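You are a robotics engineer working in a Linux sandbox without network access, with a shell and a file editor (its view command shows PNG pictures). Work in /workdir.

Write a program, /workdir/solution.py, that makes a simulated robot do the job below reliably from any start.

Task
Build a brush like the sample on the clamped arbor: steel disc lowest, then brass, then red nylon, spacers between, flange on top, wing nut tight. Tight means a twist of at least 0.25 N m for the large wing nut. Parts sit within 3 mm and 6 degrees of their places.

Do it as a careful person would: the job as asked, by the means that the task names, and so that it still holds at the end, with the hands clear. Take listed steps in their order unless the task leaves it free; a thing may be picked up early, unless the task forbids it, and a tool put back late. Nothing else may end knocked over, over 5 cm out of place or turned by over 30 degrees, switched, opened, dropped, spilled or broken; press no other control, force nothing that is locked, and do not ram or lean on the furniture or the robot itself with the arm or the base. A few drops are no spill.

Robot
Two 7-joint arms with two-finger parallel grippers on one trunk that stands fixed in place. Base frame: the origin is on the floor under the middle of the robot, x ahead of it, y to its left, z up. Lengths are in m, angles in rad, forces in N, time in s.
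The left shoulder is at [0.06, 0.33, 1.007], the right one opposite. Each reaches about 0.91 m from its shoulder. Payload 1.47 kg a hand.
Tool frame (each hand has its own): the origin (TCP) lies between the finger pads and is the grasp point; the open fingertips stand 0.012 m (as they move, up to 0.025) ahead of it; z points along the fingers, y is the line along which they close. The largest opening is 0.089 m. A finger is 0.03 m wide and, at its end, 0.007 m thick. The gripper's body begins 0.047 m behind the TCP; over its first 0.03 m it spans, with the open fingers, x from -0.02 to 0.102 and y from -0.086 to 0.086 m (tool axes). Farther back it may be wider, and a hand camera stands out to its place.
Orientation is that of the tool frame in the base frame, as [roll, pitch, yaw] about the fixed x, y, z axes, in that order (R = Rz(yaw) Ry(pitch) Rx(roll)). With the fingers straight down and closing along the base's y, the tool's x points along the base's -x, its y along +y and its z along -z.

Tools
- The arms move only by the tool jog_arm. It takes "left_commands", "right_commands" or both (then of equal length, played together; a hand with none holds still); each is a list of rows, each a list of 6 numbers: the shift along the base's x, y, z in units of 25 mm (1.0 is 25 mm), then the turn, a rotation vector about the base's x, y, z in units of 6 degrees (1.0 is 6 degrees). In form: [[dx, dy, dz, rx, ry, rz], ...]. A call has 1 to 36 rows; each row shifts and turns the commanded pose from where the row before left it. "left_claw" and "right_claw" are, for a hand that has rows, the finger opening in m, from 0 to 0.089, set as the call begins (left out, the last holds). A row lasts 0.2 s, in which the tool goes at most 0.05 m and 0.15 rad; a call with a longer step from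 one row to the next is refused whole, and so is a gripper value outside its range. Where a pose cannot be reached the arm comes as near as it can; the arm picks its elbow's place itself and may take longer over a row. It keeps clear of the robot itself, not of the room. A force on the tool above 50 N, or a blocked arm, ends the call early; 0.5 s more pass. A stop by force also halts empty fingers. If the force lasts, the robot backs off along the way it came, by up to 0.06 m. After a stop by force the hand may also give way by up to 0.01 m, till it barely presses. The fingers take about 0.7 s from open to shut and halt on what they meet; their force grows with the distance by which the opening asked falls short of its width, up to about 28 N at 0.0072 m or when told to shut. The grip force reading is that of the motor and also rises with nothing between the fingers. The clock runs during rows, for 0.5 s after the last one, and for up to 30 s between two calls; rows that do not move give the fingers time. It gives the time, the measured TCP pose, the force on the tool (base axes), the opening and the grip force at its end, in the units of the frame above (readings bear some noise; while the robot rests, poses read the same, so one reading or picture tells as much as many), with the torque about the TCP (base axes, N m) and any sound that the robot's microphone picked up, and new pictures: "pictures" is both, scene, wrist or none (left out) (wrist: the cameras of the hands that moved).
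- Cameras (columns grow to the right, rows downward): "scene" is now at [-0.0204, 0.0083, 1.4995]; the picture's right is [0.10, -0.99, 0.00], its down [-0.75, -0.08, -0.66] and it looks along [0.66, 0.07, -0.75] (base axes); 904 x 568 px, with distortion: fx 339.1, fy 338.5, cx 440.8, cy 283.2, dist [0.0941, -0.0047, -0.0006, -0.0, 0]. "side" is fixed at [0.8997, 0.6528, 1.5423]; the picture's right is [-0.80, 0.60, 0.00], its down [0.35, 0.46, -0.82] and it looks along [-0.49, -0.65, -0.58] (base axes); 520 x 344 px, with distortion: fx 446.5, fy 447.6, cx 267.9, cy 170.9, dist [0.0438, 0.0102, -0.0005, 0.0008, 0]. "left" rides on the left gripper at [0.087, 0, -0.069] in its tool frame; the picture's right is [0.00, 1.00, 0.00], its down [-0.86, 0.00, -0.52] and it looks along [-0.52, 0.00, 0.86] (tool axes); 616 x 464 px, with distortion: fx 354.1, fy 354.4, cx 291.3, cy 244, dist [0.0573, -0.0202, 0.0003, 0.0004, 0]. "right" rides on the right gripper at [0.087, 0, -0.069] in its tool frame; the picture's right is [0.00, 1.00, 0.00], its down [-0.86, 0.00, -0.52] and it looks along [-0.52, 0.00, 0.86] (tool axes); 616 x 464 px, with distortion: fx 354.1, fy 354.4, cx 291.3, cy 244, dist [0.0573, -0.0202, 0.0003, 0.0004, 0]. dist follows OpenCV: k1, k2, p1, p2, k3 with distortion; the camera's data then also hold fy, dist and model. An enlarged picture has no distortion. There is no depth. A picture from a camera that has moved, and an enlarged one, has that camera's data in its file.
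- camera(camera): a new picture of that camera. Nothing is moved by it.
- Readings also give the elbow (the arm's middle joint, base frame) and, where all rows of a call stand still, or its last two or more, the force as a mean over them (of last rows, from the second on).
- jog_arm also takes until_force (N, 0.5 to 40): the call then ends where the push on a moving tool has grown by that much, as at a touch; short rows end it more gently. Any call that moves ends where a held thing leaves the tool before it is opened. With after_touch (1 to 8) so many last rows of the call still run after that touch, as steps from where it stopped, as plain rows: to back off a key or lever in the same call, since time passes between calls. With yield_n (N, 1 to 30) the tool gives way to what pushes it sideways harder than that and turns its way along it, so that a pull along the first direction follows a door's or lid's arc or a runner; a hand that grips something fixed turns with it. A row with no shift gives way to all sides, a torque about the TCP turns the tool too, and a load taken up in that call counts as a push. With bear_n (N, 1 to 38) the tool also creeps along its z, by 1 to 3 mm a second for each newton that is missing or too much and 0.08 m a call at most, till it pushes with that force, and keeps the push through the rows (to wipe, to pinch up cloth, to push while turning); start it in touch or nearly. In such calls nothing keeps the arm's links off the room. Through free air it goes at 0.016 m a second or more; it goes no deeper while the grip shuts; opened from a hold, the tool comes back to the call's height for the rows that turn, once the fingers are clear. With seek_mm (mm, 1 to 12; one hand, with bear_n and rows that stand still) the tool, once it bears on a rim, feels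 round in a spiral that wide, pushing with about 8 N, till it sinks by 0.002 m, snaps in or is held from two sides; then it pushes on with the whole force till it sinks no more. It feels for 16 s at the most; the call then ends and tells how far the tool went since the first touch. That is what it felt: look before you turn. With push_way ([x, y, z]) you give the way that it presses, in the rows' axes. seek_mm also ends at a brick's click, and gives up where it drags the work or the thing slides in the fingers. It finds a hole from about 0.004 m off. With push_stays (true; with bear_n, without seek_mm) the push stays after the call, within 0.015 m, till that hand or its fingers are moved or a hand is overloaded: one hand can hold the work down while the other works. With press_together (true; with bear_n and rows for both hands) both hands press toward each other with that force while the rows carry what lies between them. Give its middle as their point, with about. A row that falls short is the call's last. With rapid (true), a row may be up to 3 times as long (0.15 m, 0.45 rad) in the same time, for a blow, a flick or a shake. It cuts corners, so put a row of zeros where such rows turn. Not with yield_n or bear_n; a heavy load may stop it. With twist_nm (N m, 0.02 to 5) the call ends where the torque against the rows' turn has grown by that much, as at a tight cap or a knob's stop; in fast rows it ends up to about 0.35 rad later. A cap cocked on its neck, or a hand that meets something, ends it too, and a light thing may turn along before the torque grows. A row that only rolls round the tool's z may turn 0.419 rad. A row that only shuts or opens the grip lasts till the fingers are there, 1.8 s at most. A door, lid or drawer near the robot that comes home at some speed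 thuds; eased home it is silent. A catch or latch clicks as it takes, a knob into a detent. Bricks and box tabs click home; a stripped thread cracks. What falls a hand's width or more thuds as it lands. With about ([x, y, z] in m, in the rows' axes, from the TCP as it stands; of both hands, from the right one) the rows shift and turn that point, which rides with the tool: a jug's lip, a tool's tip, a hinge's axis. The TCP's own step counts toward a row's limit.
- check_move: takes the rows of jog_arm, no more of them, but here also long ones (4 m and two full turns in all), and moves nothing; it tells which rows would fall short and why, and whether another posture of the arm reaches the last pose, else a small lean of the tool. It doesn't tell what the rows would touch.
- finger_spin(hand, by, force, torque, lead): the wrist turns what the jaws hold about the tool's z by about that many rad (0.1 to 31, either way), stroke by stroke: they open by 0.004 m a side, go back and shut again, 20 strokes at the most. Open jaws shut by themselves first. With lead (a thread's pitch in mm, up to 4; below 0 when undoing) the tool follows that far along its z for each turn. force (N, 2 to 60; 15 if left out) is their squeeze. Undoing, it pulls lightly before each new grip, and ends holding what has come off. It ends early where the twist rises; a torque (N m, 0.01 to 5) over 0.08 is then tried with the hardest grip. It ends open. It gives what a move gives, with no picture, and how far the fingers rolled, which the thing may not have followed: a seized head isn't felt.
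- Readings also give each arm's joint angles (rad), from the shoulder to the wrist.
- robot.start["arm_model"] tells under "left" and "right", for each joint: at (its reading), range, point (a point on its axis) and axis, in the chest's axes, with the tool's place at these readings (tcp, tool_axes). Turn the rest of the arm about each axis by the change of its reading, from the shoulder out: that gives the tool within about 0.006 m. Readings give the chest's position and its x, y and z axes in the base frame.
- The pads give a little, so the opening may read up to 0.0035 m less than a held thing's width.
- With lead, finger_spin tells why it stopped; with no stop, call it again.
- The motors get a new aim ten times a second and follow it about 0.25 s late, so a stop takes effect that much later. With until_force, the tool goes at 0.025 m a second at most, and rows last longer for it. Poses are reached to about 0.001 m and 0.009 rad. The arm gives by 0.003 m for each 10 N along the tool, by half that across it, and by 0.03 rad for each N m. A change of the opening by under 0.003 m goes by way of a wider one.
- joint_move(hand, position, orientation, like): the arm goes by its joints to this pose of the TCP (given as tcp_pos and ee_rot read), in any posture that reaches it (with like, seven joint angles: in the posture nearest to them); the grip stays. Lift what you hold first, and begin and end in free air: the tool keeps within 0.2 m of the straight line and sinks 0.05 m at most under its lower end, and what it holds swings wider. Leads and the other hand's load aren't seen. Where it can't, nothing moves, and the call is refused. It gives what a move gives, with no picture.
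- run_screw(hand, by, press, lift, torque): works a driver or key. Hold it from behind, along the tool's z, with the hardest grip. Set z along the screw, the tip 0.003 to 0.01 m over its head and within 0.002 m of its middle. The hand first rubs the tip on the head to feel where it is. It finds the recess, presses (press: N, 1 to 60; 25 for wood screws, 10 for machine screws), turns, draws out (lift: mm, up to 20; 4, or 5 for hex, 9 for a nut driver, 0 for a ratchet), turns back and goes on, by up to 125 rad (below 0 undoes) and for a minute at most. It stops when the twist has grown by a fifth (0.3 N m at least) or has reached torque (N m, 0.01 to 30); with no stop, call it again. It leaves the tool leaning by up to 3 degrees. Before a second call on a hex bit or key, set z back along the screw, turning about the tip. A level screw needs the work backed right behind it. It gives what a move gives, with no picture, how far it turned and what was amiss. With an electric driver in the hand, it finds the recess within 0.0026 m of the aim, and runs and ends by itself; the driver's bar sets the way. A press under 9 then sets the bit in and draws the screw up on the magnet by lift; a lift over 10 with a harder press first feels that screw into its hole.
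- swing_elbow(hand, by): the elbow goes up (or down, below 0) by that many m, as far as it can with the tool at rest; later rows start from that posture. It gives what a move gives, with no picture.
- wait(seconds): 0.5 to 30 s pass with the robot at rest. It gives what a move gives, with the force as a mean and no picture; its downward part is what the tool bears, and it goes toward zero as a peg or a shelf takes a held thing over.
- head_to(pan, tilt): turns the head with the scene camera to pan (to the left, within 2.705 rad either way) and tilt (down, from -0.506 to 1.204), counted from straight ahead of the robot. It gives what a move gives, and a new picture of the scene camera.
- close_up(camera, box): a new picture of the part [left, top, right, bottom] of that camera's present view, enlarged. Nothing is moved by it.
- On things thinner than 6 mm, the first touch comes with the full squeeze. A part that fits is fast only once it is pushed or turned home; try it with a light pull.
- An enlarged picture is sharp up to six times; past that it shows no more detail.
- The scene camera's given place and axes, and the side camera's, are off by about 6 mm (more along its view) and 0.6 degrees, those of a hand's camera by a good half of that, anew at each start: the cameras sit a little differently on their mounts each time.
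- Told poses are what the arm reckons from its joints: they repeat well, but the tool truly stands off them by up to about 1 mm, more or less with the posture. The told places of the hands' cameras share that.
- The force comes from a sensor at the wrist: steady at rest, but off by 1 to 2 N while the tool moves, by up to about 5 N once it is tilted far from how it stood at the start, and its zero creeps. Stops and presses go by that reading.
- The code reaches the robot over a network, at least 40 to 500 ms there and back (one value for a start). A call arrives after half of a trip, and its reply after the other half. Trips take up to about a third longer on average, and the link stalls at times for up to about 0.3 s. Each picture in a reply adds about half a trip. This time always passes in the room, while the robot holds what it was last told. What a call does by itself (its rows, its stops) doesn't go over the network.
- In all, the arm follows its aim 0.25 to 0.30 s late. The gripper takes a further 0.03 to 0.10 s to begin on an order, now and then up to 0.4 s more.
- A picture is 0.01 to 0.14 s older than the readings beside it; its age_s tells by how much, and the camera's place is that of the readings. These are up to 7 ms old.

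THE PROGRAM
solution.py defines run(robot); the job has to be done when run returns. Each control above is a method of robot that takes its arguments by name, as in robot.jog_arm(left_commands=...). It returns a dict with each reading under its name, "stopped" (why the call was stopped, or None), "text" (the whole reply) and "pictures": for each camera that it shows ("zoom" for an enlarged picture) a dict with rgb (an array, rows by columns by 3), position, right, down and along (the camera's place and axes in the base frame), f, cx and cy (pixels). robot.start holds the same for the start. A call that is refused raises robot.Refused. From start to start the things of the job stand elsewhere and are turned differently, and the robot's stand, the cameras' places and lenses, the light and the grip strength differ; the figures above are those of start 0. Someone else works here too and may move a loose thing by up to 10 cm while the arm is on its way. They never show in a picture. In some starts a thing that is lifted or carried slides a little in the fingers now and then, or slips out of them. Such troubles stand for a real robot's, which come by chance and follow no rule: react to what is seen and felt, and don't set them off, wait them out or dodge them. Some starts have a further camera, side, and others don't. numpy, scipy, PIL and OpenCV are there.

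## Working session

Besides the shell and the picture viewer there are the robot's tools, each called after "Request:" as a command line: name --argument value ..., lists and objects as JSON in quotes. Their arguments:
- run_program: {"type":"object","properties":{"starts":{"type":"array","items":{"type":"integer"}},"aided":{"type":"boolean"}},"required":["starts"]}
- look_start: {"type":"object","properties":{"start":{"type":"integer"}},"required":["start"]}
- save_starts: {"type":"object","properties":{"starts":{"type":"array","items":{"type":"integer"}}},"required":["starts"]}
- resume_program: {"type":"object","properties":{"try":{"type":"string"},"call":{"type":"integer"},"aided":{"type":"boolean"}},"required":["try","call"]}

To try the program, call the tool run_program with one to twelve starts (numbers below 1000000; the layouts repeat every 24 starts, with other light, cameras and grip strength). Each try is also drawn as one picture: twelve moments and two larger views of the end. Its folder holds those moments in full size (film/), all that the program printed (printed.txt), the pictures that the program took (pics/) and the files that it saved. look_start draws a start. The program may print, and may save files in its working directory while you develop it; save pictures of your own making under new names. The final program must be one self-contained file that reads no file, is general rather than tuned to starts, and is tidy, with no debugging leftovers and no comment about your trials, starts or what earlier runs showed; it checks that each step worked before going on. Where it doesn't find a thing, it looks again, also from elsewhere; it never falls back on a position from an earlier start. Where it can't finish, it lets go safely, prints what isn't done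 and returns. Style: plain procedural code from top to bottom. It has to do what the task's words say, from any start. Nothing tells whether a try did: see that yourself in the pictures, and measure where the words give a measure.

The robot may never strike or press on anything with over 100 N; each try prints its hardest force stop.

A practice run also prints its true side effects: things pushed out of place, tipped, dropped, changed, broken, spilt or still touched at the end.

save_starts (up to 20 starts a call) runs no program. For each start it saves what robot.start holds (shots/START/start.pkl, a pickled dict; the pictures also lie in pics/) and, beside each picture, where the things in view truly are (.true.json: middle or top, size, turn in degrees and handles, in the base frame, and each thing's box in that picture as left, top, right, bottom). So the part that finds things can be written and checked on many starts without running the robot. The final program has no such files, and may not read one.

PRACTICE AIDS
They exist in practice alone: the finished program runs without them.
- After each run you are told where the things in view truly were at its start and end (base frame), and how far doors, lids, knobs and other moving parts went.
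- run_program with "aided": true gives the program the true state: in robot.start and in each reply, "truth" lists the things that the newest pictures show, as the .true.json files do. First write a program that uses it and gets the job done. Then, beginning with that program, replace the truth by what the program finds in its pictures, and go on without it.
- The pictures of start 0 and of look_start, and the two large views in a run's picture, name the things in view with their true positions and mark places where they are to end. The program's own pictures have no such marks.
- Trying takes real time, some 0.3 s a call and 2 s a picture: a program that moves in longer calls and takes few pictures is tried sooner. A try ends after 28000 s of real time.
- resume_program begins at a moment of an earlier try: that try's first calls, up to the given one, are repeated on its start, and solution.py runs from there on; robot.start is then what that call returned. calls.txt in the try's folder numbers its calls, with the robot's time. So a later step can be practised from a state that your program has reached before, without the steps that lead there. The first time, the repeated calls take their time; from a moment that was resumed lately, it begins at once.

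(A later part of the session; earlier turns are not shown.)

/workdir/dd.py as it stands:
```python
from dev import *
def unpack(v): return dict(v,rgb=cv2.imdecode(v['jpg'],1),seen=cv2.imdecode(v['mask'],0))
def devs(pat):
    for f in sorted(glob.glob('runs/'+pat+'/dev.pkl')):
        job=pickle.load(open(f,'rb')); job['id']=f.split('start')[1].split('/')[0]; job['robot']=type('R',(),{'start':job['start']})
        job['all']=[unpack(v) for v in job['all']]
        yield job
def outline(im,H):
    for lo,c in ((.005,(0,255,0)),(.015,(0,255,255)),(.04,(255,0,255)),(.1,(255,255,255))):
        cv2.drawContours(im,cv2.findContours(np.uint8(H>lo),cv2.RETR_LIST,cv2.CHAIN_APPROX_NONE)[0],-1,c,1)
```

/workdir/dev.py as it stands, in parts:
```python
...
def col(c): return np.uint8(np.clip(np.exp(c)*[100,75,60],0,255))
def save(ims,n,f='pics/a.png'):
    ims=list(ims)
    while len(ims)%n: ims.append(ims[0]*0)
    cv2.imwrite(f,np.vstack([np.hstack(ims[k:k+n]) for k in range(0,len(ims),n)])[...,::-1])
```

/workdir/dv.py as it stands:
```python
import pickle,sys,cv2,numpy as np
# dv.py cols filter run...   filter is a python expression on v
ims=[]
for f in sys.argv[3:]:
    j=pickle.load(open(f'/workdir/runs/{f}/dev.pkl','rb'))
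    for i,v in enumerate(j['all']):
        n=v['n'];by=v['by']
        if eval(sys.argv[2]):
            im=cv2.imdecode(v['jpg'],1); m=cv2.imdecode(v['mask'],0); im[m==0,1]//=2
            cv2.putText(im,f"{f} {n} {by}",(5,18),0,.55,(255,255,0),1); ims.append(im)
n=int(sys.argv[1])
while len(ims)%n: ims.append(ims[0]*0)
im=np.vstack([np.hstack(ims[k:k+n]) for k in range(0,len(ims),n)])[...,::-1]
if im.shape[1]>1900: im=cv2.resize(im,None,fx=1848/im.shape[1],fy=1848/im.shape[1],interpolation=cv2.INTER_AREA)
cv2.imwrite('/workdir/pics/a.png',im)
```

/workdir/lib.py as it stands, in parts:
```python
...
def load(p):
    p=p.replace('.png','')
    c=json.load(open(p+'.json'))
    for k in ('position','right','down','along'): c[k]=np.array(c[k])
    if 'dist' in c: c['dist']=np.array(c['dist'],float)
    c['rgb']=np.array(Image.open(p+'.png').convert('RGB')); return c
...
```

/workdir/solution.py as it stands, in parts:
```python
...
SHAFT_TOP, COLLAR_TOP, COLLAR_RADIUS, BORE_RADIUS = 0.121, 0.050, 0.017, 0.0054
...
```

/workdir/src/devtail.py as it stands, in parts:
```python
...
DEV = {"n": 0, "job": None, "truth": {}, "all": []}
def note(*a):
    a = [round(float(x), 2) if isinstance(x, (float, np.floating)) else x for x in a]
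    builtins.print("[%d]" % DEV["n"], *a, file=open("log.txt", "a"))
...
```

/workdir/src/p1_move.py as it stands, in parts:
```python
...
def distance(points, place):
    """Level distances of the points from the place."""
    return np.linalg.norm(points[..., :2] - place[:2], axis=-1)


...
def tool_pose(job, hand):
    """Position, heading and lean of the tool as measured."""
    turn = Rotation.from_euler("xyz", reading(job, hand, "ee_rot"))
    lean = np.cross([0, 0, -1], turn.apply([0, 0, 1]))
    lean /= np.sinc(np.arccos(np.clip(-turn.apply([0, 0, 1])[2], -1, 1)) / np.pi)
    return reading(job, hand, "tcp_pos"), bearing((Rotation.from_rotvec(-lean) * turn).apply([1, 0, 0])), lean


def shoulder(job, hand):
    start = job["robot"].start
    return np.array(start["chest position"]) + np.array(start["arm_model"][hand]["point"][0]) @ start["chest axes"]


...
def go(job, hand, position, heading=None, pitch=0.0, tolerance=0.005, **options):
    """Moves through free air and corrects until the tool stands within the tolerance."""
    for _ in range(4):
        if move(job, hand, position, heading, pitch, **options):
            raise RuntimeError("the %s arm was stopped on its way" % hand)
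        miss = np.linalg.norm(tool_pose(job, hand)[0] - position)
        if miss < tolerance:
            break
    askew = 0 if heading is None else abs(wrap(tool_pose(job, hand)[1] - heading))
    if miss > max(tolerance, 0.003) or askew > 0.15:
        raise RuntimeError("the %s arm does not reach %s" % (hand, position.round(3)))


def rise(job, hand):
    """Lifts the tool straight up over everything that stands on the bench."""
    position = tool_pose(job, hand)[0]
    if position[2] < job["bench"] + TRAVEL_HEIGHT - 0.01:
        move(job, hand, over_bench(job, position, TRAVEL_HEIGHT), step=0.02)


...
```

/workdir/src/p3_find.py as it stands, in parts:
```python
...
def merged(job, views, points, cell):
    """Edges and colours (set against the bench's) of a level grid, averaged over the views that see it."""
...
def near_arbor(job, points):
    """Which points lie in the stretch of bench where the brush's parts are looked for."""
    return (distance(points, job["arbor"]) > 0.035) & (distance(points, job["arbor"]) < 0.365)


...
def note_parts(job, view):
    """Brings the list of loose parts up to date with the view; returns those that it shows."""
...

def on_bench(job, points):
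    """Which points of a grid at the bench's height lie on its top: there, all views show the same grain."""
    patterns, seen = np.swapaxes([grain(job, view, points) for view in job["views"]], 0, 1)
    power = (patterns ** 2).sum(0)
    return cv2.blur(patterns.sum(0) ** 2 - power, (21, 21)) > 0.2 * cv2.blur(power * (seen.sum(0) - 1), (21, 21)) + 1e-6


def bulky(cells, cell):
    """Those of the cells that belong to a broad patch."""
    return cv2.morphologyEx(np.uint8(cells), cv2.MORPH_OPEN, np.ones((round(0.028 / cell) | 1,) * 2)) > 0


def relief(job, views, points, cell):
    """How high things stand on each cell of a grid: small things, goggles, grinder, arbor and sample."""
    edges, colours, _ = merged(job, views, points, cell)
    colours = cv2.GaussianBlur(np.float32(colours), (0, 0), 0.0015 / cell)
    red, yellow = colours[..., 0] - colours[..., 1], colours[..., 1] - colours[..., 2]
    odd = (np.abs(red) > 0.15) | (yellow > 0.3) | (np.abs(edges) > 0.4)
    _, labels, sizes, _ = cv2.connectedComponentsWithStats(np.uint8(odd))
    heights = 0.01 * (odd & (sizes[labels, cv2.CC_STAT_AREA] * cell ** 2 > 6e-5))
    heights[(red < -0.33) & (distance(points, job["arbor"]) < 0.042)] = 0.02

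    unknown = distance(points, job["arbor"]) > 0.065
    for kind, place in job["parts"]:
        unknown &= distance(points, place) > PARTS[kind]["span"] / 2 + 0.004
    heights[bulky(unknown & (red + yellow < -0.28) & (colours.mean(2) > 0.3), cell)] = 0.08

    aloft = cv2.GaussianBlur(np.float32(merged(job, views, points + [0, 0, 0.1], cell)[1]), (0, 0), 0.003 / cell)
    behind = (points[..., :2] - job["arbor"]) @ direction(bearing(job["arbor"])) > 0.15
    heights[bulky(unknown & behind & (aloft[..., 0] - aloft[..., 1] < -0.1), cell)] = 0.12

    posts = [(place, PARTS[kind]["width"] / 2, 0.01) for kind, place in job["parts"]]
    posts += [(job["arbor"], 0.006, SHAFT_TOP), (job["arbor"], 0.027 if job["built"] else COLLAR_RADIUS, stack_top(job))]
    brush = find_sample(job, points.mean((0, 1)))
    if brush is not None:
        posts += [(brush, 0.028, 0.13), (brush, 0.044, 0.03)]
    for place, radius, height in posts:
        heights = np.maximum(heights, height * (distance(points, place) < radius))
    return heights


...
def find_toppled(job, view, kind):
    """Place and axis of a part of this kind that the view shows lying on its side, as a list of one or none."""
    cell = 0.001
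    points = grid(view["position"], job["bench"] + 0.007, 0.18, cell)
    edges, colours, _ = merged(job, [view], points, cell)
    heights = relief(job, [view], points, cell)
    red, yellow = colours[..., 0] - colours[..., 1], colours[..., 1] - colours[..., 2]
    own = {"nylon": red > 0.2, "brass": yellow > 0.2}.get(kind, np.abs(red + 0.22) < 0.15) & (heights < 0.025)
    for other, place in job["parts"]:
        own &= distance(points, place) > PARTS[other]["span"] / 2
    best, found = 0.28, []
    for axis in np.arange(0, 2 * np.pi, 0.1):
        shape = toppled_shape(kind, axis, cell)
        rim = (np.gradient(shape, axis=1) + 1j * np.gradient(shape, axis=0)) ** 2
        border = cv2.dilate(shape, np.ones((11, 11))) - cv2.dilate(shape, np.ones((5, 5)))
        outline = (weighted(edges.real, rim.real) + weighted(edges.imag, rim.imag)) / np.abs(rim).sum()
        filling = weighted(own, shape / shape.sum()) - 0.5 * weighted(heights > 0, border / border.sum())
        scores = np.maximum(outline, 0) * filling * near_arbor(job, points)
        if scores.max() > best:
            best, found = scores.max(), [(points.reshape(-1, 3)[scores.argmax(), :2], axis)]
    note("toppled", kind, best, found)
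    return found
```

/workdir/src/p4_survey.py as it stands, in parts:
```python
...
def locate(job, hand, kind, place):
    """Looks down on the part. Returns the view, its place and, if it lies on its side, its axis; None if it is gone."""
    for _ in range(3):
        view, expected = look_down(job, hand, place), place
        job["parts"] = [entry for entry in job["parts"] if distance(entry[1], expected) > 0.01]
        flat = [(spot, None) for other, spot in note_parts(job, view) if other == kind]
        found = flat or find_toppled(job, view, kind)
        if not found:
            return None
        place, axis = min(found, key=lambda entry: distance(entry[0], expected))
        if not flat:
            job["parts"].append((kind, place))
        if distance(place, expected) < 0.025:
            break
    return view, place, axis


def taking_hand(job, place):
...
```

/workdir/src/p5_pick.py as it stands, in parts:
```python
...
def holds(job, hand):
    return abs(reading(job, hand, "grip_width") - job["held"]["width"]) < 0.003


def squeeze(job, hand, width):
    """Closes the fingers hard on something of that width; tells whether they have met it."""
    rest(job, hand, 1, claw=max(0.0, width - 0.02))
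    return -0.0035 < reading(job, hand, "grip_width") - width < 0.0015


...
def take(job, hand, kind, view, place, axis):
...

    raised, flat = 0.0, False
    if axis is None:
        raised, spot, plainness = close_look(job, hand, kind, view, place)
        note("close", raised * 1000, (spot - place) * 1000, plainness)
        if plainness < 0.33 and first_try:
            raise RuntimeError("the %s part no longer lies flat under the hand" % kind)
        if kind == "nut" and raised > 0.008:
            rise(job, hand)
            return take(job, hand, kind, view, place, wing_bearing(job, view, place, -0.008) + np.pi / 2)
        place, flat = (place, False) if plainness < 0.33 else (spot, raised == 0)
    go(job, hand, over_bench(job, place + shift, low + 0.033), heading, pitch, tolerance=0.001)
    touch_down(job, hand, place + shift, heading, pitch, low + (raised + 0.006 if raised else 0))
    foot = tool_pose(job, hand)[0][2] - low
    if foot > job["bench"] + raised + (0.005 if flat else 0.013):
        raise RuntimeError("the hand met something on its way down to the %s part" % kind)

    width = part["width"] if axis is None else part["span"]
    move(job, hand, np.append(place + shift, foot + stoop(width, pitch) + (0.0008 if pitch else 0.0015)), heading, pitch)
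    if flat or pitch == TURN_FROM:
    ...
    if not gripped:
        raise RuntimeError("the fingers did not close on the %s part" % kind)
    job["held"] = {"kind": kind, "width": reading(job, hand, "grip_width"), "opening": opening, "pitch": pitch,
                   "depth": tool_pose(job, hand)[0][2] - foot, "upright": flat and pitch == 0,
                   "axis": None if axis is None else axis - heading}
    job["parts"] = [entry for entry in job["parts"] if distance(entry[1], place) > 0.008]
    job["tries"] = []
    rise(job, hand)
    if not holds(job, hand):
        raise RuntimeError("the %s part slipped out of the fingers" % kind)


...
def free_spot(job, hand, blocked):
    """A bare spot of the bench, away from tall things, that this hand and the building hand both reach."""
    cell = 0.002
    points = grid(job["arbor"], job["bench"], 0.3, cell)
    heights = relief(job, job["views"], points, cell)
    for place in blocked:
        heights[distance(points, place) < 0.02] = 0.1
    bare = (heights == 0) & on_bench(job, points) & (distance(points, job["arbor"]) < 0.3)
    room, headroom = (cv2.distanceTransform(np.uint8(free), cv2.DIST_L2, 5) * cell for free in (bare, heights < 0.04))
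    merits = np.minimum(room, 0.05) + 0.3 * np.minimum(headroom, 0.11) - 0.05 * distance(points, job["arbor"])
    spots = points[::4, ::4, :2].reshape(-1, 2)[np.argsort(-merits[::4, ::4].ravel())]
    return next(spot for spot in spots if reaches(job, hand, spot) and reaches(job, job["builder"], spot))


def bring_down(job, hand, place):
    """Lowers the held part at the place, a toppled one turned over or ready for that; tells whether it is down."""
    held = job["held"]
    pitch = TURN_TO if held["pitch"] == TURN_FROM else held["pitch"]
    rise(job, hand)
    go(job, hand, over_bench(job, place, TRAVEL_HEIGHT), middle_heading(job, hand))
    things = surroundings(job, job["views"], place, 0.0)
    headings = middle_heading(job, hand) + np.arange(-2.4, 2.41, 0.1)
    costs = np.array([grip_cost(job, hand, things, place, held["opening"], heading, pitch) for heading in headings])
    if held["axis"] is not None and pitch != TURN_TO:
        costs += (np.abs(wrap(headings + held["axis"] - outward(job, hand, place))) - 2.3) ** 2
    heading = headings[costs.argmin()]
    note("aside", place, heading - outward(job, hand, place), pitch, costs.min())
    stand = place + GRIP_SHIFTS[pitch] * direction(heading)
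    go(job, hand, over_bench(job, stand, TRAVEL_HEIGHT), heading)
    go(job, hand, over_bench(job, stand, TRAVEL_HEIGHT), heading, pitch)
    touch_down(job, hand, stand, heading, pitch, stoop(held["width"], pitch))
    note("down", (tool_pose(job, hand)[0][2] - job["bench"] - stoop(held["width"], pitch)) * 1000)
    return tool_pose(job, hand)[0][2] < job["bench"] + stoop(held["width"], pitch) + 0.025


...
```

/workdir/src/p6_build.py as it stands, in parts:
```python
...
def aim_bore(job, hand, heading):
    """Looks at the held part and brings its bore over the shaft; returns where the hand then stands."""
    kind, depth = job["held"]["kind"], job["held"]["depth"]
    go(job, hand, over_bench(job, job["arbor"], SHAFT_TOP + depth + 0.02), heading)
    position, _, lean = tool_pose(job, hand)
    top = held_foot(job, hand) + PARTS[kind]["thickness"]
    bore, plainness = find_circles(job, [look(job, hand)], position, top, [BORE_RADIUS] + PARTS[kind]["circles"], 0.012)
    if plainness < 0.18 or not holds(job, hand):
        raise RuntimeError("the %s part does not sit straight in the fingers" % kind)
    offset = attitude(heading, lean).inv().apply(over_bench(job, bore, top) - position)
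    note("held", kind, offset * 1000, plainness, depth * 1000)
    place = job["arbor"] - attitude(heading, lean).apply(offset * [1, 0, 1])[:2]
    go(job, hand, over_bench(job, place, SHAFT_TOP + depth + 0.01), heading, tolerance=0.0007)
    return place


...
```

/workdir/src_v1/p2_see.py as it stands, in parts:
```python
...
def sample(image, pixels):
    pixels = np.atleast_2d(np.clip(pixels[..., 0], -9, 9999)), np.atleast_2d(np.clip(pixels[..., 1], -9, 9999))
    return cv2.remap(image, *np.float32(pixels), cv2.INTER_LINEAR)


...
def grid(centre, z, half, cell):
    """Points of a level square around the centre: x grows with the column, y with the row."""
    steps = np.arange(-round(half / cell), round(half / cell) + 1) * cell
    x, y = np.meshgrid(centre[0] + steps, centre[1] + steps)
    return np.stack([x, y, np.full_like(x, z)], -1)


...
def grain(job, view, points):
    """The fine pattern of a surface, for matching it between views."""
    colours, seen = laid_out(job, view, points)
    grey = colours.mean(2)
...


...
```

```bash
cd /workdir && cp -r src src_v2 && python3 - <<'EOF'
def sub(f,a,b):
    s=open(f).read(); assert s.count(a)==1,(f,a,s.count(a)); open(f,'w').write(s.replace(a,b))
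sub('src/p1_move.py','''            raise RuntimeError("the %s arm was stopped on its way" % hand)
''','''            raise RuntimeError(job["reading"]["stopped"])
''')
f='src/p5_pick.py'
sub(f,'''def squeeze(job''','''def check_hold(job, hand):
    if not holds(job, hand):
        raise RuntimeError("the %s part slipped out of the fingers" % job["held"]["kind"])


def squeeze(job''')
sub(f,'''    rise(job, hand)
    if not holds(job, hand):
        raise RuntimeError("the %s part slipped out of the fingers" % kind)
''','''    rise(job, hand)
    check_hold(job, hand)
''')
sub(f,'''    merits = np.minimum(room, 0.05) + 0.3 * np.minimum(headroom, 0.11) - 0.05 * distance(points, job["arbor"])
''','''    merits = (np.minimum(room, 0.05) + 0.3 * np.minimum(headroom, 0.11) - 0.05 * distance(points, job["arbor"])
              - 0.12 * np.maximum(distance(points, shoulder(job, job["builder"])), 0.5))
''')
sub(f,'''    note("down",''','''    check_hold(job, hand)
    note("down",''')
f='src/p6_build.py'
sub(f,'''    if not holds(job, hand):
        raise RuntimeError("the %s part slipped out of the fingers" % job["held"]["kind"])
''','''    check_hold(job, hand)
''')
sub(f,'''    if plainness < 0.18 or not holds(job, hand):
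''','''    check_hold(job, hand)
    if plainness < 0.14:
''')
EOF
cat > src/x_inject.py <<'EOF'

# fault injection: the fingers open now and then while a part is carried
RNG = np.random.default_rng()
INJ = {"claw": {}, "grip": None, "when": None, "count": {}}
_jog = jog
def truth_of(job, kind):
    name = {"steel": "steel brush", "brass": "brass", "nylon": "nylon", "spacer": "spacer", "flange": "flange", "nut": "wing nut"}[kind]
    return [(np.round((np.array(t["centre"]) - [*job["arbor"], .85]) * 1000).astype(int).tolist(), t.get("tilt")) for t in DEV.get("last", []) if name in t["name"]]
def jog(job, hand, rows, claw=None, **options):
    if claw is not None: INJ["claw"][hand] = claw
    held = job["held"]; rows = np.reshape(rows, (-1, 6))
    if held is not None and held is not INJ["grip"]:
        INJ["grip"] = held; key = (held["kind"], len(job["built"]))
        INJ["when"] = RNG.choice(WHEN) if INJ["count"].get(key, 0) < MOST and RNG.random() < RATE else None
    if held is not None and INJ["when"] and claw is None and holds(job, hand) and len(rows) > 2:
        path = tool_pose(job, hand)[0] + np.cumsum(rows[:, :3], 0)
        r, foot = distance(path, job["arbor"]), path[:, 2] - held["depth"] - job["bench"]
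        ok = {"near": (r < 0.05) & (r > 0.004), "over": (r < 0.006) & (foot < 0.16), "any": (foot > 0.04) & (RNG.random(len(r)) < 0.1)}[INJ["when"]] & ((foot > SHAFT_TOP) | (r > 0.03))
        if ok.any() and (INJ["when"] != "over" or RNG.random() < .6):
            k = RNG.choice(np.flatnonzero(ok)) + 1; key = (held["kind"], len(job["built"]))
            INJ["count"][key] = INJ["count"].get(key, 0) + 1; shut = INJ["claw"][hand]
            _jog(job, hand, np.vstack([rows[:k], np.zeros((1, 6))]))
            _jog(job, hand, np.zeros((3, 6)), held["width"] + 0.006)
            _jog(job, hand, np.zeros((3, 6)), shut, pictures="wrist")
            note("INJECT", INJ["when"], held["kind"], len(job["built"]), "r", r[k - 1] * 1000, "foot", foot[k - 1] * 1000, "->", truth_of(job, held["kind"]))
            INJ["when"] = None
            job["reading"] = dict(job["reading"], stopped="injected slip")
            return True
    return _jog(job, hand, rows, claw, **options)
_print = print
def print(*a): note("PRINT", *a); (a[0].startswith(("The brush", "Not done", "The hand"))) and builtins.print(*a)
EOF
cat > mki.sh <<'EOF'
#!/bin/bash
cd /workdir; cat src/p[0-9]*.py src/devtail.py src/x_inject.py > solution.py; echo "$1" >> solution.py; python3 -c "import solution"
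EOF
chmod +x mki.sh; ./mki.sh 'WHEN=["near","over"]; RATE=1; MOST=1'
```

```text
(no output)
```

Request:
run_program --starts '[264,269,275,278,280,284]' --aided true

```text
start 264: the program ran to its end; ended at 361 s after 131 calls; force stops 0; side effects: wb steel on the floor; wb steel was dropped, not set down; picture: runs/033_start264/film.png
truly, at the start (base frame, m): steel brush disc middle [0.479, -0.029, 0.855], turned -123.0 degrees; arbor spacer middle [0.475, -0.191, 0.854], turned -98.0 degrees; brass brush disc middle [0.593, 0.186, 0.855], turned -115.0 degrees; arbor spacer middle [0.469, 0.062, 0.854], turned -167.0 degrees; nylon brush disc middle [0.626, 0.055, 0.855], turned -12.0 degrees; clamping flange middle [0.578, -0.128, 0.854], turned -118.0 degrees; large wing nut middle [0.447, -0.138, 0.861], turned -74.0 degrees; mounted brush sample middle [0.558, -0.318, 0.915], turned -76.0 degrees
truly, at the end (base frame, m): steel brush disc middle [0.983, 1.4, 0.005], turned -70.0 degrees; arbor spacer middle [0.475, -0.191, 0.854], turned -98.0 degrees; brass brush disc middle [0.593, 0.186, 0.855], turned -115.0 degrees; arbor spacer middle [0.469, 0.062, 0.854], turned -167.0 degrees; nylon brush disc middle [0.626, 0.055, 0.855], turned -12.0 degrees; clamping flange middle [0.578, -0.128, 0.854], turned -118.0 degrees; large wing nut middle [0.447, -0.138, 0.861], turned -74.0 degrees; mounted brush sample middle [0.558, -0.318, 0.915], turned -76.0 degrees
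truly, parts that move: wire wheel switch turns from 0 (shut) to 35 (open) degrees: -0 at the start, -0 to -0 on the way, -0 at the end; wire wheel turns from 0 (shut) to 360 (open) degrees: 0 at the start, 0 to 0 on the way, 0 at the end
Not done: no steel part is to be seen on the bench. Still missing: steel, spacer, brass, spacer, nylon, flange, tight nut.

start 269: the program ran to its end; ended at 1058 s after 400 calls; force stops 0; side effects: wb spacer1 on the floor; wb steel was dropped, not set down; wb brass was dropped, not set down; picture: runs/033_start269/film.png
truly, at the start (base frame, m): steel brush disc middle [0.422, -0.031, 0.855], turned -96.0 degrees; arbor spacer middle [0.404, -0.2, 0.854], turned -78.0 degrees; brass brush disc middle [0.571, 0.12, 0.855], turned -105.0 degrees; arbor spacer middle [0.541, 0.033, 0.854], turned -102.0 degrees; nylon brush disc middle [0.629, -0.077, 0.855], turned 162.0 degrees; clamping flange middle [0.455, -0.118, 0.854], turned -115.0 degrees; large wing nut middle [0.426, -0.31, 0.861], turned -107.0 degrees; mounted brush sample middle [0.622, -0.361, 0.915], turned -96.0 degrees; safety goggles middle [0.68, -0.22, 0.887], turned -90.0 degrees
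truly, at the end (base frame, m): steel brush disc middle [0.545, -0.111, 0.905], turned 63.0 degrees; arbor spacer middle [0.403, -0.698, 0.011], turned -92.0 degrees; brass brush disc middle [0.545, -0.11, 0.924], turned 11.0 degrees; arbor spacer middle [0.545, -0.11, 0.914], turned -147.0 degrees; nylon brush disc middle [0.629, -0.077, 0.855], turned 162.0 degrees; clamping flange middle [0.455, -0.118, 0.854], turned -115.0 degrees; large wing nut middle [0.426, -0.31, 0.861], turned -107.0 degrees; mounted brush sample middle [0.622, -0.361, 0.915], turned -96.0 degrees
truly, parts that move: wire wheel switch turns from 0 (shut) to 35 (open) degrees: -0 at the start, -0 to -0 on the way, -0 at the end; wire wheel turns from 0 (shut) to 360 (open) degrees: 0 at the start, 0 to 0 on the way, 0 at the end
Not done: the spacer part could not be put on. Still missing: spacer, nylon, flange, tight nut.

start 275: the program ran to its end; ended at 1470 s after 584 calls; force stops 0; side effects: none; picture: runs/033_start275/film.png
truly, at the start (base frame, m): steel brush disc middle [0.455, 0.07, 0.855], turned -72.0 degrees; arbor spacer middle [0.437, -0.076, 0.854], turned -59.0 degrees; brass brush disc middle [0.528, 0.287, 0.855], turned 75.0 degrees; arbor spacer middle [0.46, 0.172, 0.854], turned -97.0 degrees; nylon brush disc middle [0.566, 0.183, 0.855], turned -68.0 degrees; clamping flange middle [0.557, -0.091, 0.854], turned 94.0 degrees; large wing nut middle [0.538, -0.15, 0.861], turned 104.0 degrees; mounted brush sample middle [0.457, -0.227, 0.915], turned -65.0 degrees; safety goggles middle [0.68, -0.07, 0.887], turned -90.0 degrees; steel bar middle [0.64, 0.23, 0.856], turned -90.0 degrees
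truly, at the end (base frame, m): steel brush disc middle [0.545, 0.04, 0.905], turned 86.0 degrees; arbor spacer middle [0.545, 0.04, 0.914], turned -83.0 degrees; brass brush disc middle [0.545, 0.04, 0.924], turned 76.0 degrees; arbor spacer middle [0.545, 0.04, 0.933], turned -50.0 degrees; nylon brush disc middle [0.545, 0.04, 0.943], turned 123.0 degrees; clamping flange middle [0.545, 0.04, 0.952], turned -153.0 degrees; large wing nut middle [0.545, 0.04, 0.967], turned 64.0 degrees; mounted brush sample middle [0.457, -0.227, 0.915], turned -65.0 degrees
truly, parts that move: wire wheel switch turns from 0 (shut) to 35 (open) degrees: -0 at the start, -0 to -0 on the way, -0 at the end; wire wheel turns from 0 (shut) to 360 (open) degrees: 0 at the start, 0 to 0 on the way, 0 at the end
The brush is built and its wing nut is tight.

start 278: the program ran to its end; ended at 1177 s after 494 calls; force stops 0; side effects: none; picture: runs/033_start278/film.png
truly, at the start (base frame, m): steel brush disc middle [0.385, 0.179, 0.855], turned -59.0 degrees; arbor spacer middle [0.418, -0.047, 0.854], turned -78.0 degrees; brass brush disc middle [0.512, 0.315, 0.855], turned 11.0 degrees; arbor spacer middle [0.433, 0.299, 0.854], turned -65.0 degrees; nylon brush disc middle [0.473, 0.185, 0.855], turned -80.0 degrees; clamping flange middle [0.364, 0.075, 0.854], turned -59.0 degrees; large wing nut middle [0.483, -0.152, 0.861], turned -1.0 degrees; mounted brush sample middle [0.394, -0.176, 0.915], turned -82.0 degrees; safety goggles middle [0.63, -0.02, 0.887], turned -90.0 degrees
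truly, at the end (base frame, m): steel brush disc middle [0.495, 0.09, 0.905], turned 2.0 degrees; arbor spacer middle [0.495, 0.09, 0.914], turned -50.0 degrees; brass brush disc middle [0.495, 0.09, 0.924], turned -24.0 degrees; arbor spacer middle [0.495, 0.09, 0.933], turned 118.0 degrees; nylon brush disc middle [0.495, 0.09, 0.943], turned 153.0 degrees; clamping flange middle [0.495, 0.09, 0.952], turned 17.0 degrees; large wing nut middle [0.495, 0.09, 0.967], turned -114.0 degrees; mounted brush sample middle [0.394, -0.176, 0.915], turned -82.0 degrees
truly, parts that move: wire wheel switch turns from 0 (shut) to 35 (open) degrees: -0 at the start, -0 to -0 on the way, -0 at the end; wire wheel turns from 0 (shut) to 360 (open) degrees: 0 at the start, 0 to 0 on the way, 0 at the end
The brush is built and its wing nut is tight.

start 280: the program ran to its end; ended at 1360 s after 523 calls; force stops 0; side effects: goggles was pushed out of place; wb steel was dropped, not set down; picture: runs/033_start280/film.png
truly, at the start (base frame, m): steel brush disc middle [0.41, 0.024, 0.855], turned -80.0 degrees; arbor spacer middle [0.465, -0.18, 0.854], turned -105.0 degrees; brass brush disc middle [0.498, 0.14, 0.855], turned -107.0 degrees; arbor spacer middle [0.359, 0.155, 0.854], turned -89.0 degrees; nylon brush disc middle [0.587, -0.036, 0.855], turned -54.0 degrees; clamping flange middle [0.42, -0.087, 0.854], turned -12.0 degrees; large wing nut middle [0.5, -0.288, 0.861], turned -80.0 degrees; mounted brush sample middle [0.425, -0.322, 0.915], turned -96.0 degrees; safety goggles middle [0.63, -0.17, 0.887], turned -90.0 degrees; steel bar middle [0.59, 0.13, 0.856], turned -90.0 degrees; steel bar middle [0.64, 0.13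, 0.856], turned -87.0 degrees
truly, at the end (base frame, m): steel brush disc middle [0.495, -0.06, 0.905], turned -41.0 degrees; arbor spacer middle [0.495, -0.06, 0.933], turned 58.0 degrees; brass brush disc middle [0.495, -0.06, 0.924], turned -23.0 degrees; arbor spacer middle [0.495, -0.06, 0.914], turned -55.0 degrees; nylon brush disc middle [0.495, -0.06, 0.943], turned 75.0 degrees; clamping flange middle [0.495, -0.06, 0.952], turned 75.0 degrees; large wing nut middle [0.495, -0.06, 0.967], turned 12.0 degrees; mounted brush sample middle [0.425, -0.322, 0.915], turned -96.0 degrees
truly, parts that move: wire wheel switch turns from 0 (shut) to 35 (open) degrees: -0 at the start, -0 to -0 on the way, -0 at the end; wire wheel turns from 0 (shut) to 360 (open) degrees: 0 at the start, 0 to 0 on the way, 0 at the end
The brush is built and its wing nut is tight.

start 284: the program ran to its end; ended at 1214 s after 503 calls; force stops 0; side effects: wb steel was dropped, not set down; wb brass was dropped, not set down; picture: runs/033_start284/film.png
truly, at the start (base frame, m): steel brush disc middle [0.399, -0.014, 0.855], turned -94.0 degrees; arbor spacer middle [0.402, -0.136, 0.854], turned 87.0 degrees; brass brush disc middle [0.517, 0.203, 0.855], turned -64.0 degrees; arbor spacer middle [0.387, 0.213, 0.854], turned -79.0 degrees; nylon brush disc middle [0.503, 0.073, 0.855], turned -106.0 degrees; clamping flange middle [0.479, -0.134, 0.854], turned -65.0 degrees; large wing nut middle [0.422, -0.222, 0.861], turned -102.0 degrees; mounted brush sample middle [0.498, -0.275, 0.915], turned -89.0 degrees; safety goggles middle [0.63, -0.12, 0.887], turned -90.0 degrees; steel bar middle [0.59, 0.18, 0.856], turned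 -90.0 degrees; steel bar middle [0.64, 0.18, 0.856], turned -87.0 degrees; wire wheel switch middle [0.717, -0.038, 0.885], turned to -0.0 degrees (shut 0.0, open 35.0)
truly, at the end (base frame, m): steel brush disc middle [0.495, -0.011, 0.905], turned -128.0 degrees; arbor spacer middle [0.495, -0.01, 0.933], turned -171.0 degrees; brass brush disc middle [0.495, -0.01, 0.924], turned -120.0 degrees; arbor spacer middle [0.495, -0.01, 0.914], turned -128.0 degrees; nylon brush disc middle [0.495, -0.01, 0.943], turned -99.0 degrees; clamping flange middle [0.495, -0.01, 0.952], turned 150.0 degrees; large wing nut middle [0.495, -0.01, 0.967], turned 164.0 degrees; mounted brush sample middle [0.498, -0.275, 0.915], turned -89.0 degrees
truly, parts that move: wire wheel switch turns from 0 (shut) to 35 (open) degrees: -0 at the start, -0 to -0 on the way, -0 at the end; wire wheel turns from 0 (shut) to 360 (open) degrees: 0 at the start, 0 to 0 on the way, 0 at the end
The brush is built and its wing nut is tight.
```

```bash
cd /workdir; for s in 264 269 275 278 280 284; do echo == $s; grep -h -E "INJECT|PRINT|felt|toppled.*array|aside|grip .* -?0\.[14-9][0-9]*\]" runs/033_start$s/log.txt | grep -v "injected slip" | sed 's/np.float64//g; s/array//g; s/PRINT Setback://; s/00000000*[0-9]//' | cut -c1-130 | awk '!/felt/ || ($3<6.5 || $3>11)' | head -42; done
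```

```text
== 264
[35] INJECT near steel 0 r 20.07 foot 166.42 -> [([159, 1097, -824], 90)]
[41] felt 0.01
[44] toppled steel 0.3 [(([0.4 , 0.02]), (0.0))]
[46] toppled steel 0.36 [(([ 0.25, -0.14]), (0.0))]
[52] toppled steel 0.29 [(([ 0.4 , -0.03]), (0.0))]
[54] toppled steel 0.36 [(([ 0.24, -0.15]), (0.0))]
[58] toppled steel 0.33 [(([ 0.4 , -0.15]), (3.1))]
[60] toppled steel 0.38 [(([0.25, 0.01]), (0.0))]
[66] toppled steel 0.34 [(([ 0.84, -0.15]), (0.0))]
[99] toppled steel 0.31 [(([ 0.27, -0.14]), (0.8))]
[114] toppled steel 0.3 [(([ 0.4 , -0.03]), (0.0))]
[117] toppled steel 0.36 [(([ 0.25, -0.17]), (0.0))]
[130] PRINT Not done: no steel part is to be seen on the bench. Still missing: steel, spacer, brass, spacer, nylon, flange, tight 
== 269
[35] INJECT near steel 0 r 29.23 foot 166.09 -> [([-17, 61, 9], 170)]
[39] felt -0.12
[45] grip steel None [ 2.17 -0.17] 0.77
[55] aside [ 0.48 -0.22] -1.07 -0.17 0.0
[102] INJECT over spacer 1 r 0.0 foot 141.0 -> [([-138, -462, -751], 89), ([-4, 143, 4], 0)]
[107] felt 1.78
[147] INJECT near brass 2 r 28.97 foot 165.65 -> [([-25, 48, 14], 158)]
[151] felt 1.38
[157] grip brass None [ 2.36 -0.17] 0.78
[165]  the fingers did not close on the brass part
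[170] grip brass None [ 2.18 -0.17] 0.76
[180] aside [ 0.47 -0.23] -0.97 -0.17 0.01
[226] toppled spacer 0.33 [(([ 0.33, -0.21]), (2.4))]
[228] toppled spacer 0.37 [(([ 0.25, -0.15]), (3.2))]
[230] toppled spacer 0.39 [(([ 0.23, -0.11]), (4.7))]
[232] toppled spacer 0.3 [(([ 0.24, -0.08]), (5.5))]
[233] grip spacer 5.5 [ 5.5  -0.55] 6.11
[240]  the fingers did not close on the spacer part
[243] toppled spacer 0.31 [(([ 0.2 , -0.11]), (0.0))]
[245] toppled spacer 0.28 [(([ 0.22, -0.06]), (2.3))]
[247] toppled spacer 0.29 [(([ 0.21, -0.06]), (5.5))]
[248] grip spacer 5.5 [ 5.5  -0.55] 6.21
[255]  the fingers did not close on the spacer part
[268] toppled spacer 0.31 [(([ 0.25, -0.18]), (0.0))]
[270] toppled spacer 0.36 [(([ 0.23, -0.13]), (3.2))]
[272] toppled spacer 0.38 [(([ 0.22, -0.09]), (1.6))]
[274] toppled spacer 0.29 [(([ 0.22, -0.07]), (5.5))]
[275] grip spacer 5.5 [ 5.5  -0.55] 6.11
[282]  the fingers did not close on the spacer part
[285] toppled spacer 0.31 [(([ 0.22, -0.06]), (2.3))]
[286] grip spacer 2.3 [ 5.44 -0.55] 5.95
[293]  the fingers did not close on the spacer part
[306] toppled spacer 0.33 [(([ 0.33, -0.21]), (5.5))]
[308] toppled spacer 0.34 [(([ 0.25, -0.15]), (3.2))]
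[310] toppled spacer 0.38 [(([ 0.23, -0.11]), (4.7))]
[312] toppled spacer 0.3 [(([ 0.21, -0.12]), (0.0))]
[313] grip spacer 0.0 [ 0.   -0.55] 6.15
[320]  the fingers did not close on the spacer part
[323] toppled spacer 0.3 [(([ 0.23, -0.07]), (2.4))]
[325] toppled spacer 0.33 [(([ 0.22, -0.06]), (2.4))]
[333]  the fingers did not close on the spacer part
[339] toppled spacer 0.29 [(([ 0.21, -0.05]), (2.4))]
== 275
[37] INJECT near steel 0 r 13.44 foot 165.76 -> [([-135, 21, 5], 0)]
[42] felt 0.44
[90] INJECT near spacer 1 r 26.16 foot 163.37 -> [([-107, -116, 4], 0), ([-69, 103, 4], 180)]
[94] felt 1.64
[138] INJECT over brass 2 r 0.0 foot 141.0 -> [([1, 0, 74], 0)]
[156]  the spacer part slipped out of the fingers
[172] INJECT near spacer 3 r 26.29 foot 163.14 -> [([1, 0, 64], 0), ([-31, 54, 4], 180)]
[176] felt 0.74
[182] grip spacer None [-0.54  0.17] 1.02
[185]  the spacer part no longer lies flat under the hand
[201] aside [0.44 0.12] -1.09 -0.4 0.01
[219]  the spacer part slipped out of the fingers
[247] grip nylon None [ 0.8 -0.4] 65.55
[257] aside [0.46 0.15] -1.4 -0.4 1.37
[279] INJECT over nylon 4 r 0.0 foot 141.0 -> [([-26, 101, 5], 0)]
[284] felt 0.64
[331] INJECT over flange 5 r 0.0 foot 141.0 -> [([1, 0, 102], 0)]
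[353] INJECT near nut 6 r 27.02 foot 163.19 -> [([34, -70, 7], 121)]
[361] felt 0.84
[364] toppled nut 0.48 [(([ 0.58, -0.03]), (6.1))]
[366] toppled nut 0.47 [(([ 0.58, -0.03]), (6.1))]
[375]  the nut part slipped out of the fingers
[379] toppled nut 0.39 [(([ 0.59, -0.03]), (0.2))]
[389] aside [0.49 0.2 ] 0.37 0.0 0.01
[397] toppled nut 0.41 [(([0.5, 0.2]), (4.2))]
[398] grip nut 4.2 [ 4.2  -0.55] 0.01
[405]  the fingers did not close on the nut part
[409] toppled nut 0.46 [(([0.51, 0.18]), (5.0))]
[419] aside [0.49 0.2 ] -0.72 0.0 0.04
[427] toppled nut 0.57 [(([0.49, 0.2 ]), (2.2))]
[428] grip nut 2.2 [ 2.2  -0.55] 0.03
[437] aside [0.49 0.2 ] 0.96 0.95 0.06
[468] felt 19.84
[583] PRINT The brush is built and its wing nut is tight.
== 278
[34]  the steel part slipped out of the fingers
[48]  the steel part slipped out of the fingers
[68] INJECT over steel 0 r 0.0 foot 141.0 -> [([0, 0, 55], 180)]
[91] INJECT over spacer 1 r 0.0 foot 141.0 -> [([-77, -137, 4], 0), ([-105, -28, 4], 180)]
[96] felt 1.85
[138] INJECT over brass 2 r 0.0 foot 141.0 -> [([-70, -20, 5], 180)]
[144] felt 1.45
[175] grip spacer None [-0.57 -0.17] 1.13
[185] aside [0.39 0.01] -0.09 -0.17 0.0
[206] INJECT near spacer 3 r 27.35 foot 163.68 -> [([0, 0, 64], 0), ([-68, -54, 4], 0)]
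[210] felt 1.35
[255] INJECT over nylon 4 r 0.0 foot 141.0 -> [([0, 0, 93], 0)]
[277] INJECT over flange 5 r 0.0 foot 141.0 -> [([-54, 5, 4], 0)]
[284] felt 1.35
[290] grip flange None [-3.19 -0.17] 0.74
[300] aside [ 0.41 -0.02] 2.4 -0.17 0.12
[343]  the nut part slipped out of the fingers
[357]  the nut part slipped out of the fingers
[374] INJECT over nut 6 r 0.0 foot 141.0 -> [([0, 0, 126], 0)]
[384] felt 18.45
[493] PRINT The brush is built and its wing nut is tight.
== 280
[26]  the steel part no longer lies flat under the hand
[43]  stopped in row 10 (right hand): the held thing left the tool; the commanded pose is now the measured one
[49] felt 0.55
[67] INJECT near steel 0 r 42.11 foot 166.14 -> [([180, -17, 5], 180)]
[73] felt 0.25
[89] aside [ 0.4  -0.15] 1.52 -0.4 0.04
[107]  the steel part slipped out of the fingers
[149] INJECT near spacer 1 r 49.49 foot 163.49 -> []
[153] felt 1.95
[198] INJECT over brass 2 r 1.47 foot 131.0 -> [([1, 0, 74], 0)]
[217] aside [0.39 0.07] 0.67 0.4 0.01
[239] INJECT over spacer 3 r 0.0 foot 141.0 -> [([1, 0, 83], 0), ([1, 0, 64], 0)]
[260] INJECT near nylon 4 r 47.69 foot 166.12 -> [([59, 16, 5], 180)]
[264] felt 0.85
[268] grip nylon None [ 0.87 -0.17] 1.74
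[278] aside [ 0.38 -0.02] 2.34 -0.17 0.03
[314] grip flange None [ 2.57 -0.17] 0.77
[324] aside [ 0.38 -0.02] 1.31 -0.17 0.01
[345] INJECT near flange 5 r 28.63 foot 163.54 -> [([-44, 15, 4], 0)]
[349] felt 1.65
[353] grip flange None [ 2.98 -0.17] 0.99
[363] aside [ 0.38 -0.02] 1.32 -0.17 0.01
[410] INJECT over nut 6 r 0.0 foot 141.0 -> [([1, 0, 126], 0)]
[418] felt 19.15
[522] PRINT The brush is built and its wing nut is tight.
== 284
[27]  the steel part no longer lies flat under the hand
[45] INJECT near steel 0 r 17.83 foot 166.11 -> [([-76, -46, 5], 0)]
[49] felt 0.17
[92] INJECT over spacer 1 r 0.43 foot 155.7 -> [([-68, 32, 4], 180), ([-107, 222, 4], 0)]
[98] felt 1.27
[138] INJECT near brass 2 r 38.89 foot 166.2 -> [([29, 177, 5], 180)]
[142] felt 1.37
[184] INJECT near spacer 3 r 5.95 foot 163.07 -> [([-50, 13, 4], 0), ([1, -1, 64], 0)]
[191] felt 1.07
[197] grip spacer None [ 2.95 -0.17] 0.84
[208] aside [ 0.35 -0.  ] 2.2 -0.17 0.02
[256] INJECT near nylon 4 r 42.22 foot 165.23 -> [([14, 60, 10], 11)]
[263] felt 0.97
[267] grip nylon None [ 1.73 -0.17] 0.76
[276]  the fingers did not close on the nylon part
[323] INJECT over flange 5 r 0.0 foot 141.0 -> [([1, -1, 102], 0)]
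[347] INJECT near nut 6 r 24.84 foot 163.25 -> [([-56, -65, 7], 121)]
[357] felt 0.87
[360] toppled nut 0.33 [(([ 0.43, -0.08]), (4.4))]
[362] toppled nut 0.46 [(([ 0.44, -0.08]), (4.3))]
[363] grip nut 4.3 [ 4.3  -0.55] 0.09
[372] aside [ 0.35 -0.  ] -1.01 0.95 0.2
[403] felt 18.57
[502] PRINT The brush is built and its wing nut is tight.
```

```bash
cd /workdir && python3 - <<'EOF'
import pickle
j=pickle.load(open('/workdir/runs/033_start280/dev.pkl','rb'))
last=None
for v in j['all']:
    g=[(t['centre'],t['yaw']) for t in (v['truth'] or []) if 'goggles' in t['name']]
    if g and g!=last: print(v['n'],v['by'],g); last=g
EOF
sed -n '8,20p' runs/033_start280/log.txt | cut -c1-120; python3 dv.py 3 '72<n<100' 033_start280
```

```text
3 look_down [([0.63, -0.17, 0.887], -90.0)]
52 look_down [([0.637, -0.181, 0.887], -96.0)]
76 look_down [([0.635, -0.189, 0.887], -97.0)]
82 close_look [([0.633, -0.192, 0.887], -99.0)]
97 look_down [([0.628, -0.233, 0.887], -103.0)]
[49] felt 0.55
[55] grip steel None [2.91 0.  ] 1.32
[58] close 0.0 [-1.73  0.35] 0.61
[67] INJECT near steel 0 r 42.11 foot 166.14 -> [([180, -17, 5], 180)]
[67] PRINT Setback: injected slip
[73] felt 0.25
[79] grip steel None [ 2.85 -0.4 ] 7.41
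[82] close 0.0 [-1.39  1.04] 0.56
[89] aside [ 0.4  -0.15] 1.52 -0.4 0.04
[93] down 1.15
[98] grip steel None [-1.14  0.  ] 0.06
[101] close 0.0 [-0.07 -0.12] 0.61
[107] PRINT Setback: the steel part slipped out of the fingers
```

View /workdir/pics/a.png

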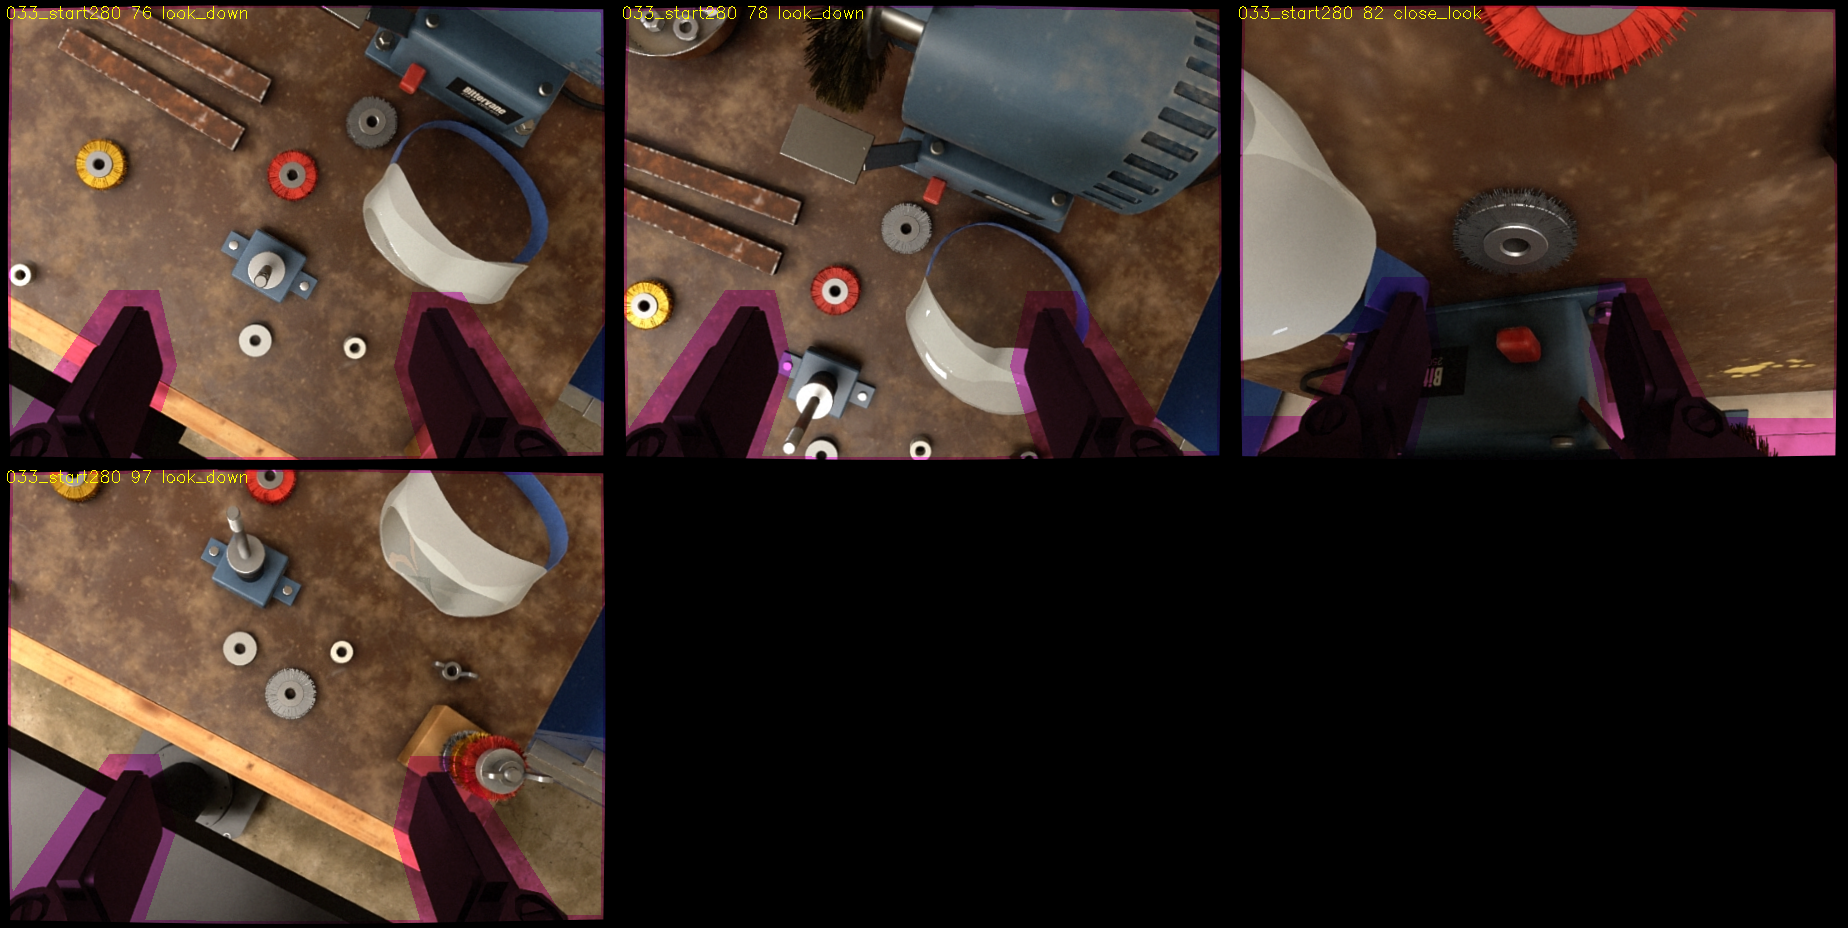

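```bash
cd /workdir && python3 - <<'EOF'
def sub(f,a,b):
    s=open(f).read(); assert s.count(a)==1,(f,a,s.count(a)); open(f,'w').write(s.replace(a,b))
def between(f,a,b,new):
    s=open(f).read(); i=s.index(a); j=s.index(b,i) if b else len(s); open(f,'w').write(s[:i]+new+s[j:])
f='src/p3_find.py'
between(f,'def on_bench','def bulky','''def on_bench(job, points):
    """Which points lie within the outline of the bench top, where all views show the same grain."""
    level = grid(job["arbor"], job["bench"], 0.4, 0.002)
    total, power, count = 0, 0, 0
    for view in job["views"]:
        pattern, seen = grain(job, view, level)
        total, power, count = total + pattern, power + pattern ** 2, count + seen
    agreed = cv2.blur(total ** 2 - power, (15, 15)) > 0.3 * cv2.blur(power * (count - 1), (15, 15)) + 1e-5
    patches = cv2.findContours(np.uint8(agreed), cv2.RETR_EXTERNAL, cv2.CHAIN_APPROX_SIMPLE)[0]
    inside = cv2.fillConvexPoly(np.zeros(agreed.shape, np.uint8), cv2.convexHull(max(patches, key=cv2.contourArea)), 1)
    return sample(inside, (points - level[0, 0])[..., :2] / 0.002) > 0


''')
sub(f,'''    heights[bulky(unknown & (red + yellow''','''    heights[unknown & (red + yellow < -0.7)] = 0.04
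    heights[bulky(unknown & (red + yellow''')
sub(f,'''    best, found = 0.28, []
''','''    trust = 1.0 * (near_arbor(job, points) & on_bench(job, points))
    for spot, _, _ in job["tries"]:
        trust[distance(points, spot) < 0.02] *= 0.87
    best, found = 0.28, []
''')
sub(f,'filling * near_arbor(job, points)','filling * trust')
f='src/p4_survey.py'
sub(f,'''        if not flat:
            job["parts"].append((kind, place))
        if distance(place, expected) < 0.025:
            break
    return view, place, axis
''','''        if distance(place, expected) < 0.025:
            job["parts"] += [] if flat else [(kind, place)]
            return view, place, axis
    return None
''')
sub('src/p5_pick.py','''(heights == 0) & on_bench(job, points) & (distance(points, job["arbor"]) < 0.3)''','''(heights == 0) & on_bench(job, points) & (distance(points, job["arbor"]) < 0.29)''')
EOF
./mk.sh; cat > t6.py <<'EOF'
from dd import *
ims=[]
for job in list(devs('033*'))+list(devs('032*'))[::2]:
    V=[v for v in job['all'] if v['by'] in('look_down','circle_round')]
    for n in (9,60):
        job['views']=V[:n]; job['parts']=[]; job['built']=[]
        for v in job['views'][-9:]: note_parts(job,v)
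        P=grid(job['arbor'],job['bench'],.42,.003); H=relief(job,job['views'],P,.003)
        im=col(merged(job,job['views'],P,.003)[1]); outline(im,H)
        t0=time.time();im[~on_bench(job,P)]//=3; print(len(job['views']),round(time.time()-t0,2),end='; ')
        s=(free_spot(job,job['builder'],[])-P[0,0,:2])/.003; cv2.circle(im,(int(s[0]),int(s[1])),9,(255,255,0),1)
        ims.append(im[::-1])
save(ims,6)
EOF
python3 t6.py
```

```text
1139 solution.py
9 0.09; 50 0.4; 9 0.08; 60 0.54; 9 0.08; 39 0.4; 9 0.09; 32 0.32; 9 0.08; 33 0.28; 9 0.08; 35 0.32; 9 0.08; 22 0.21; 9 0.09; 18 0.17; 9 0.09; 20 0.24; 9 0.1; 30 0.28; 9 0.09; 18 0.23; 9 0.08; 39 0.34; 
```

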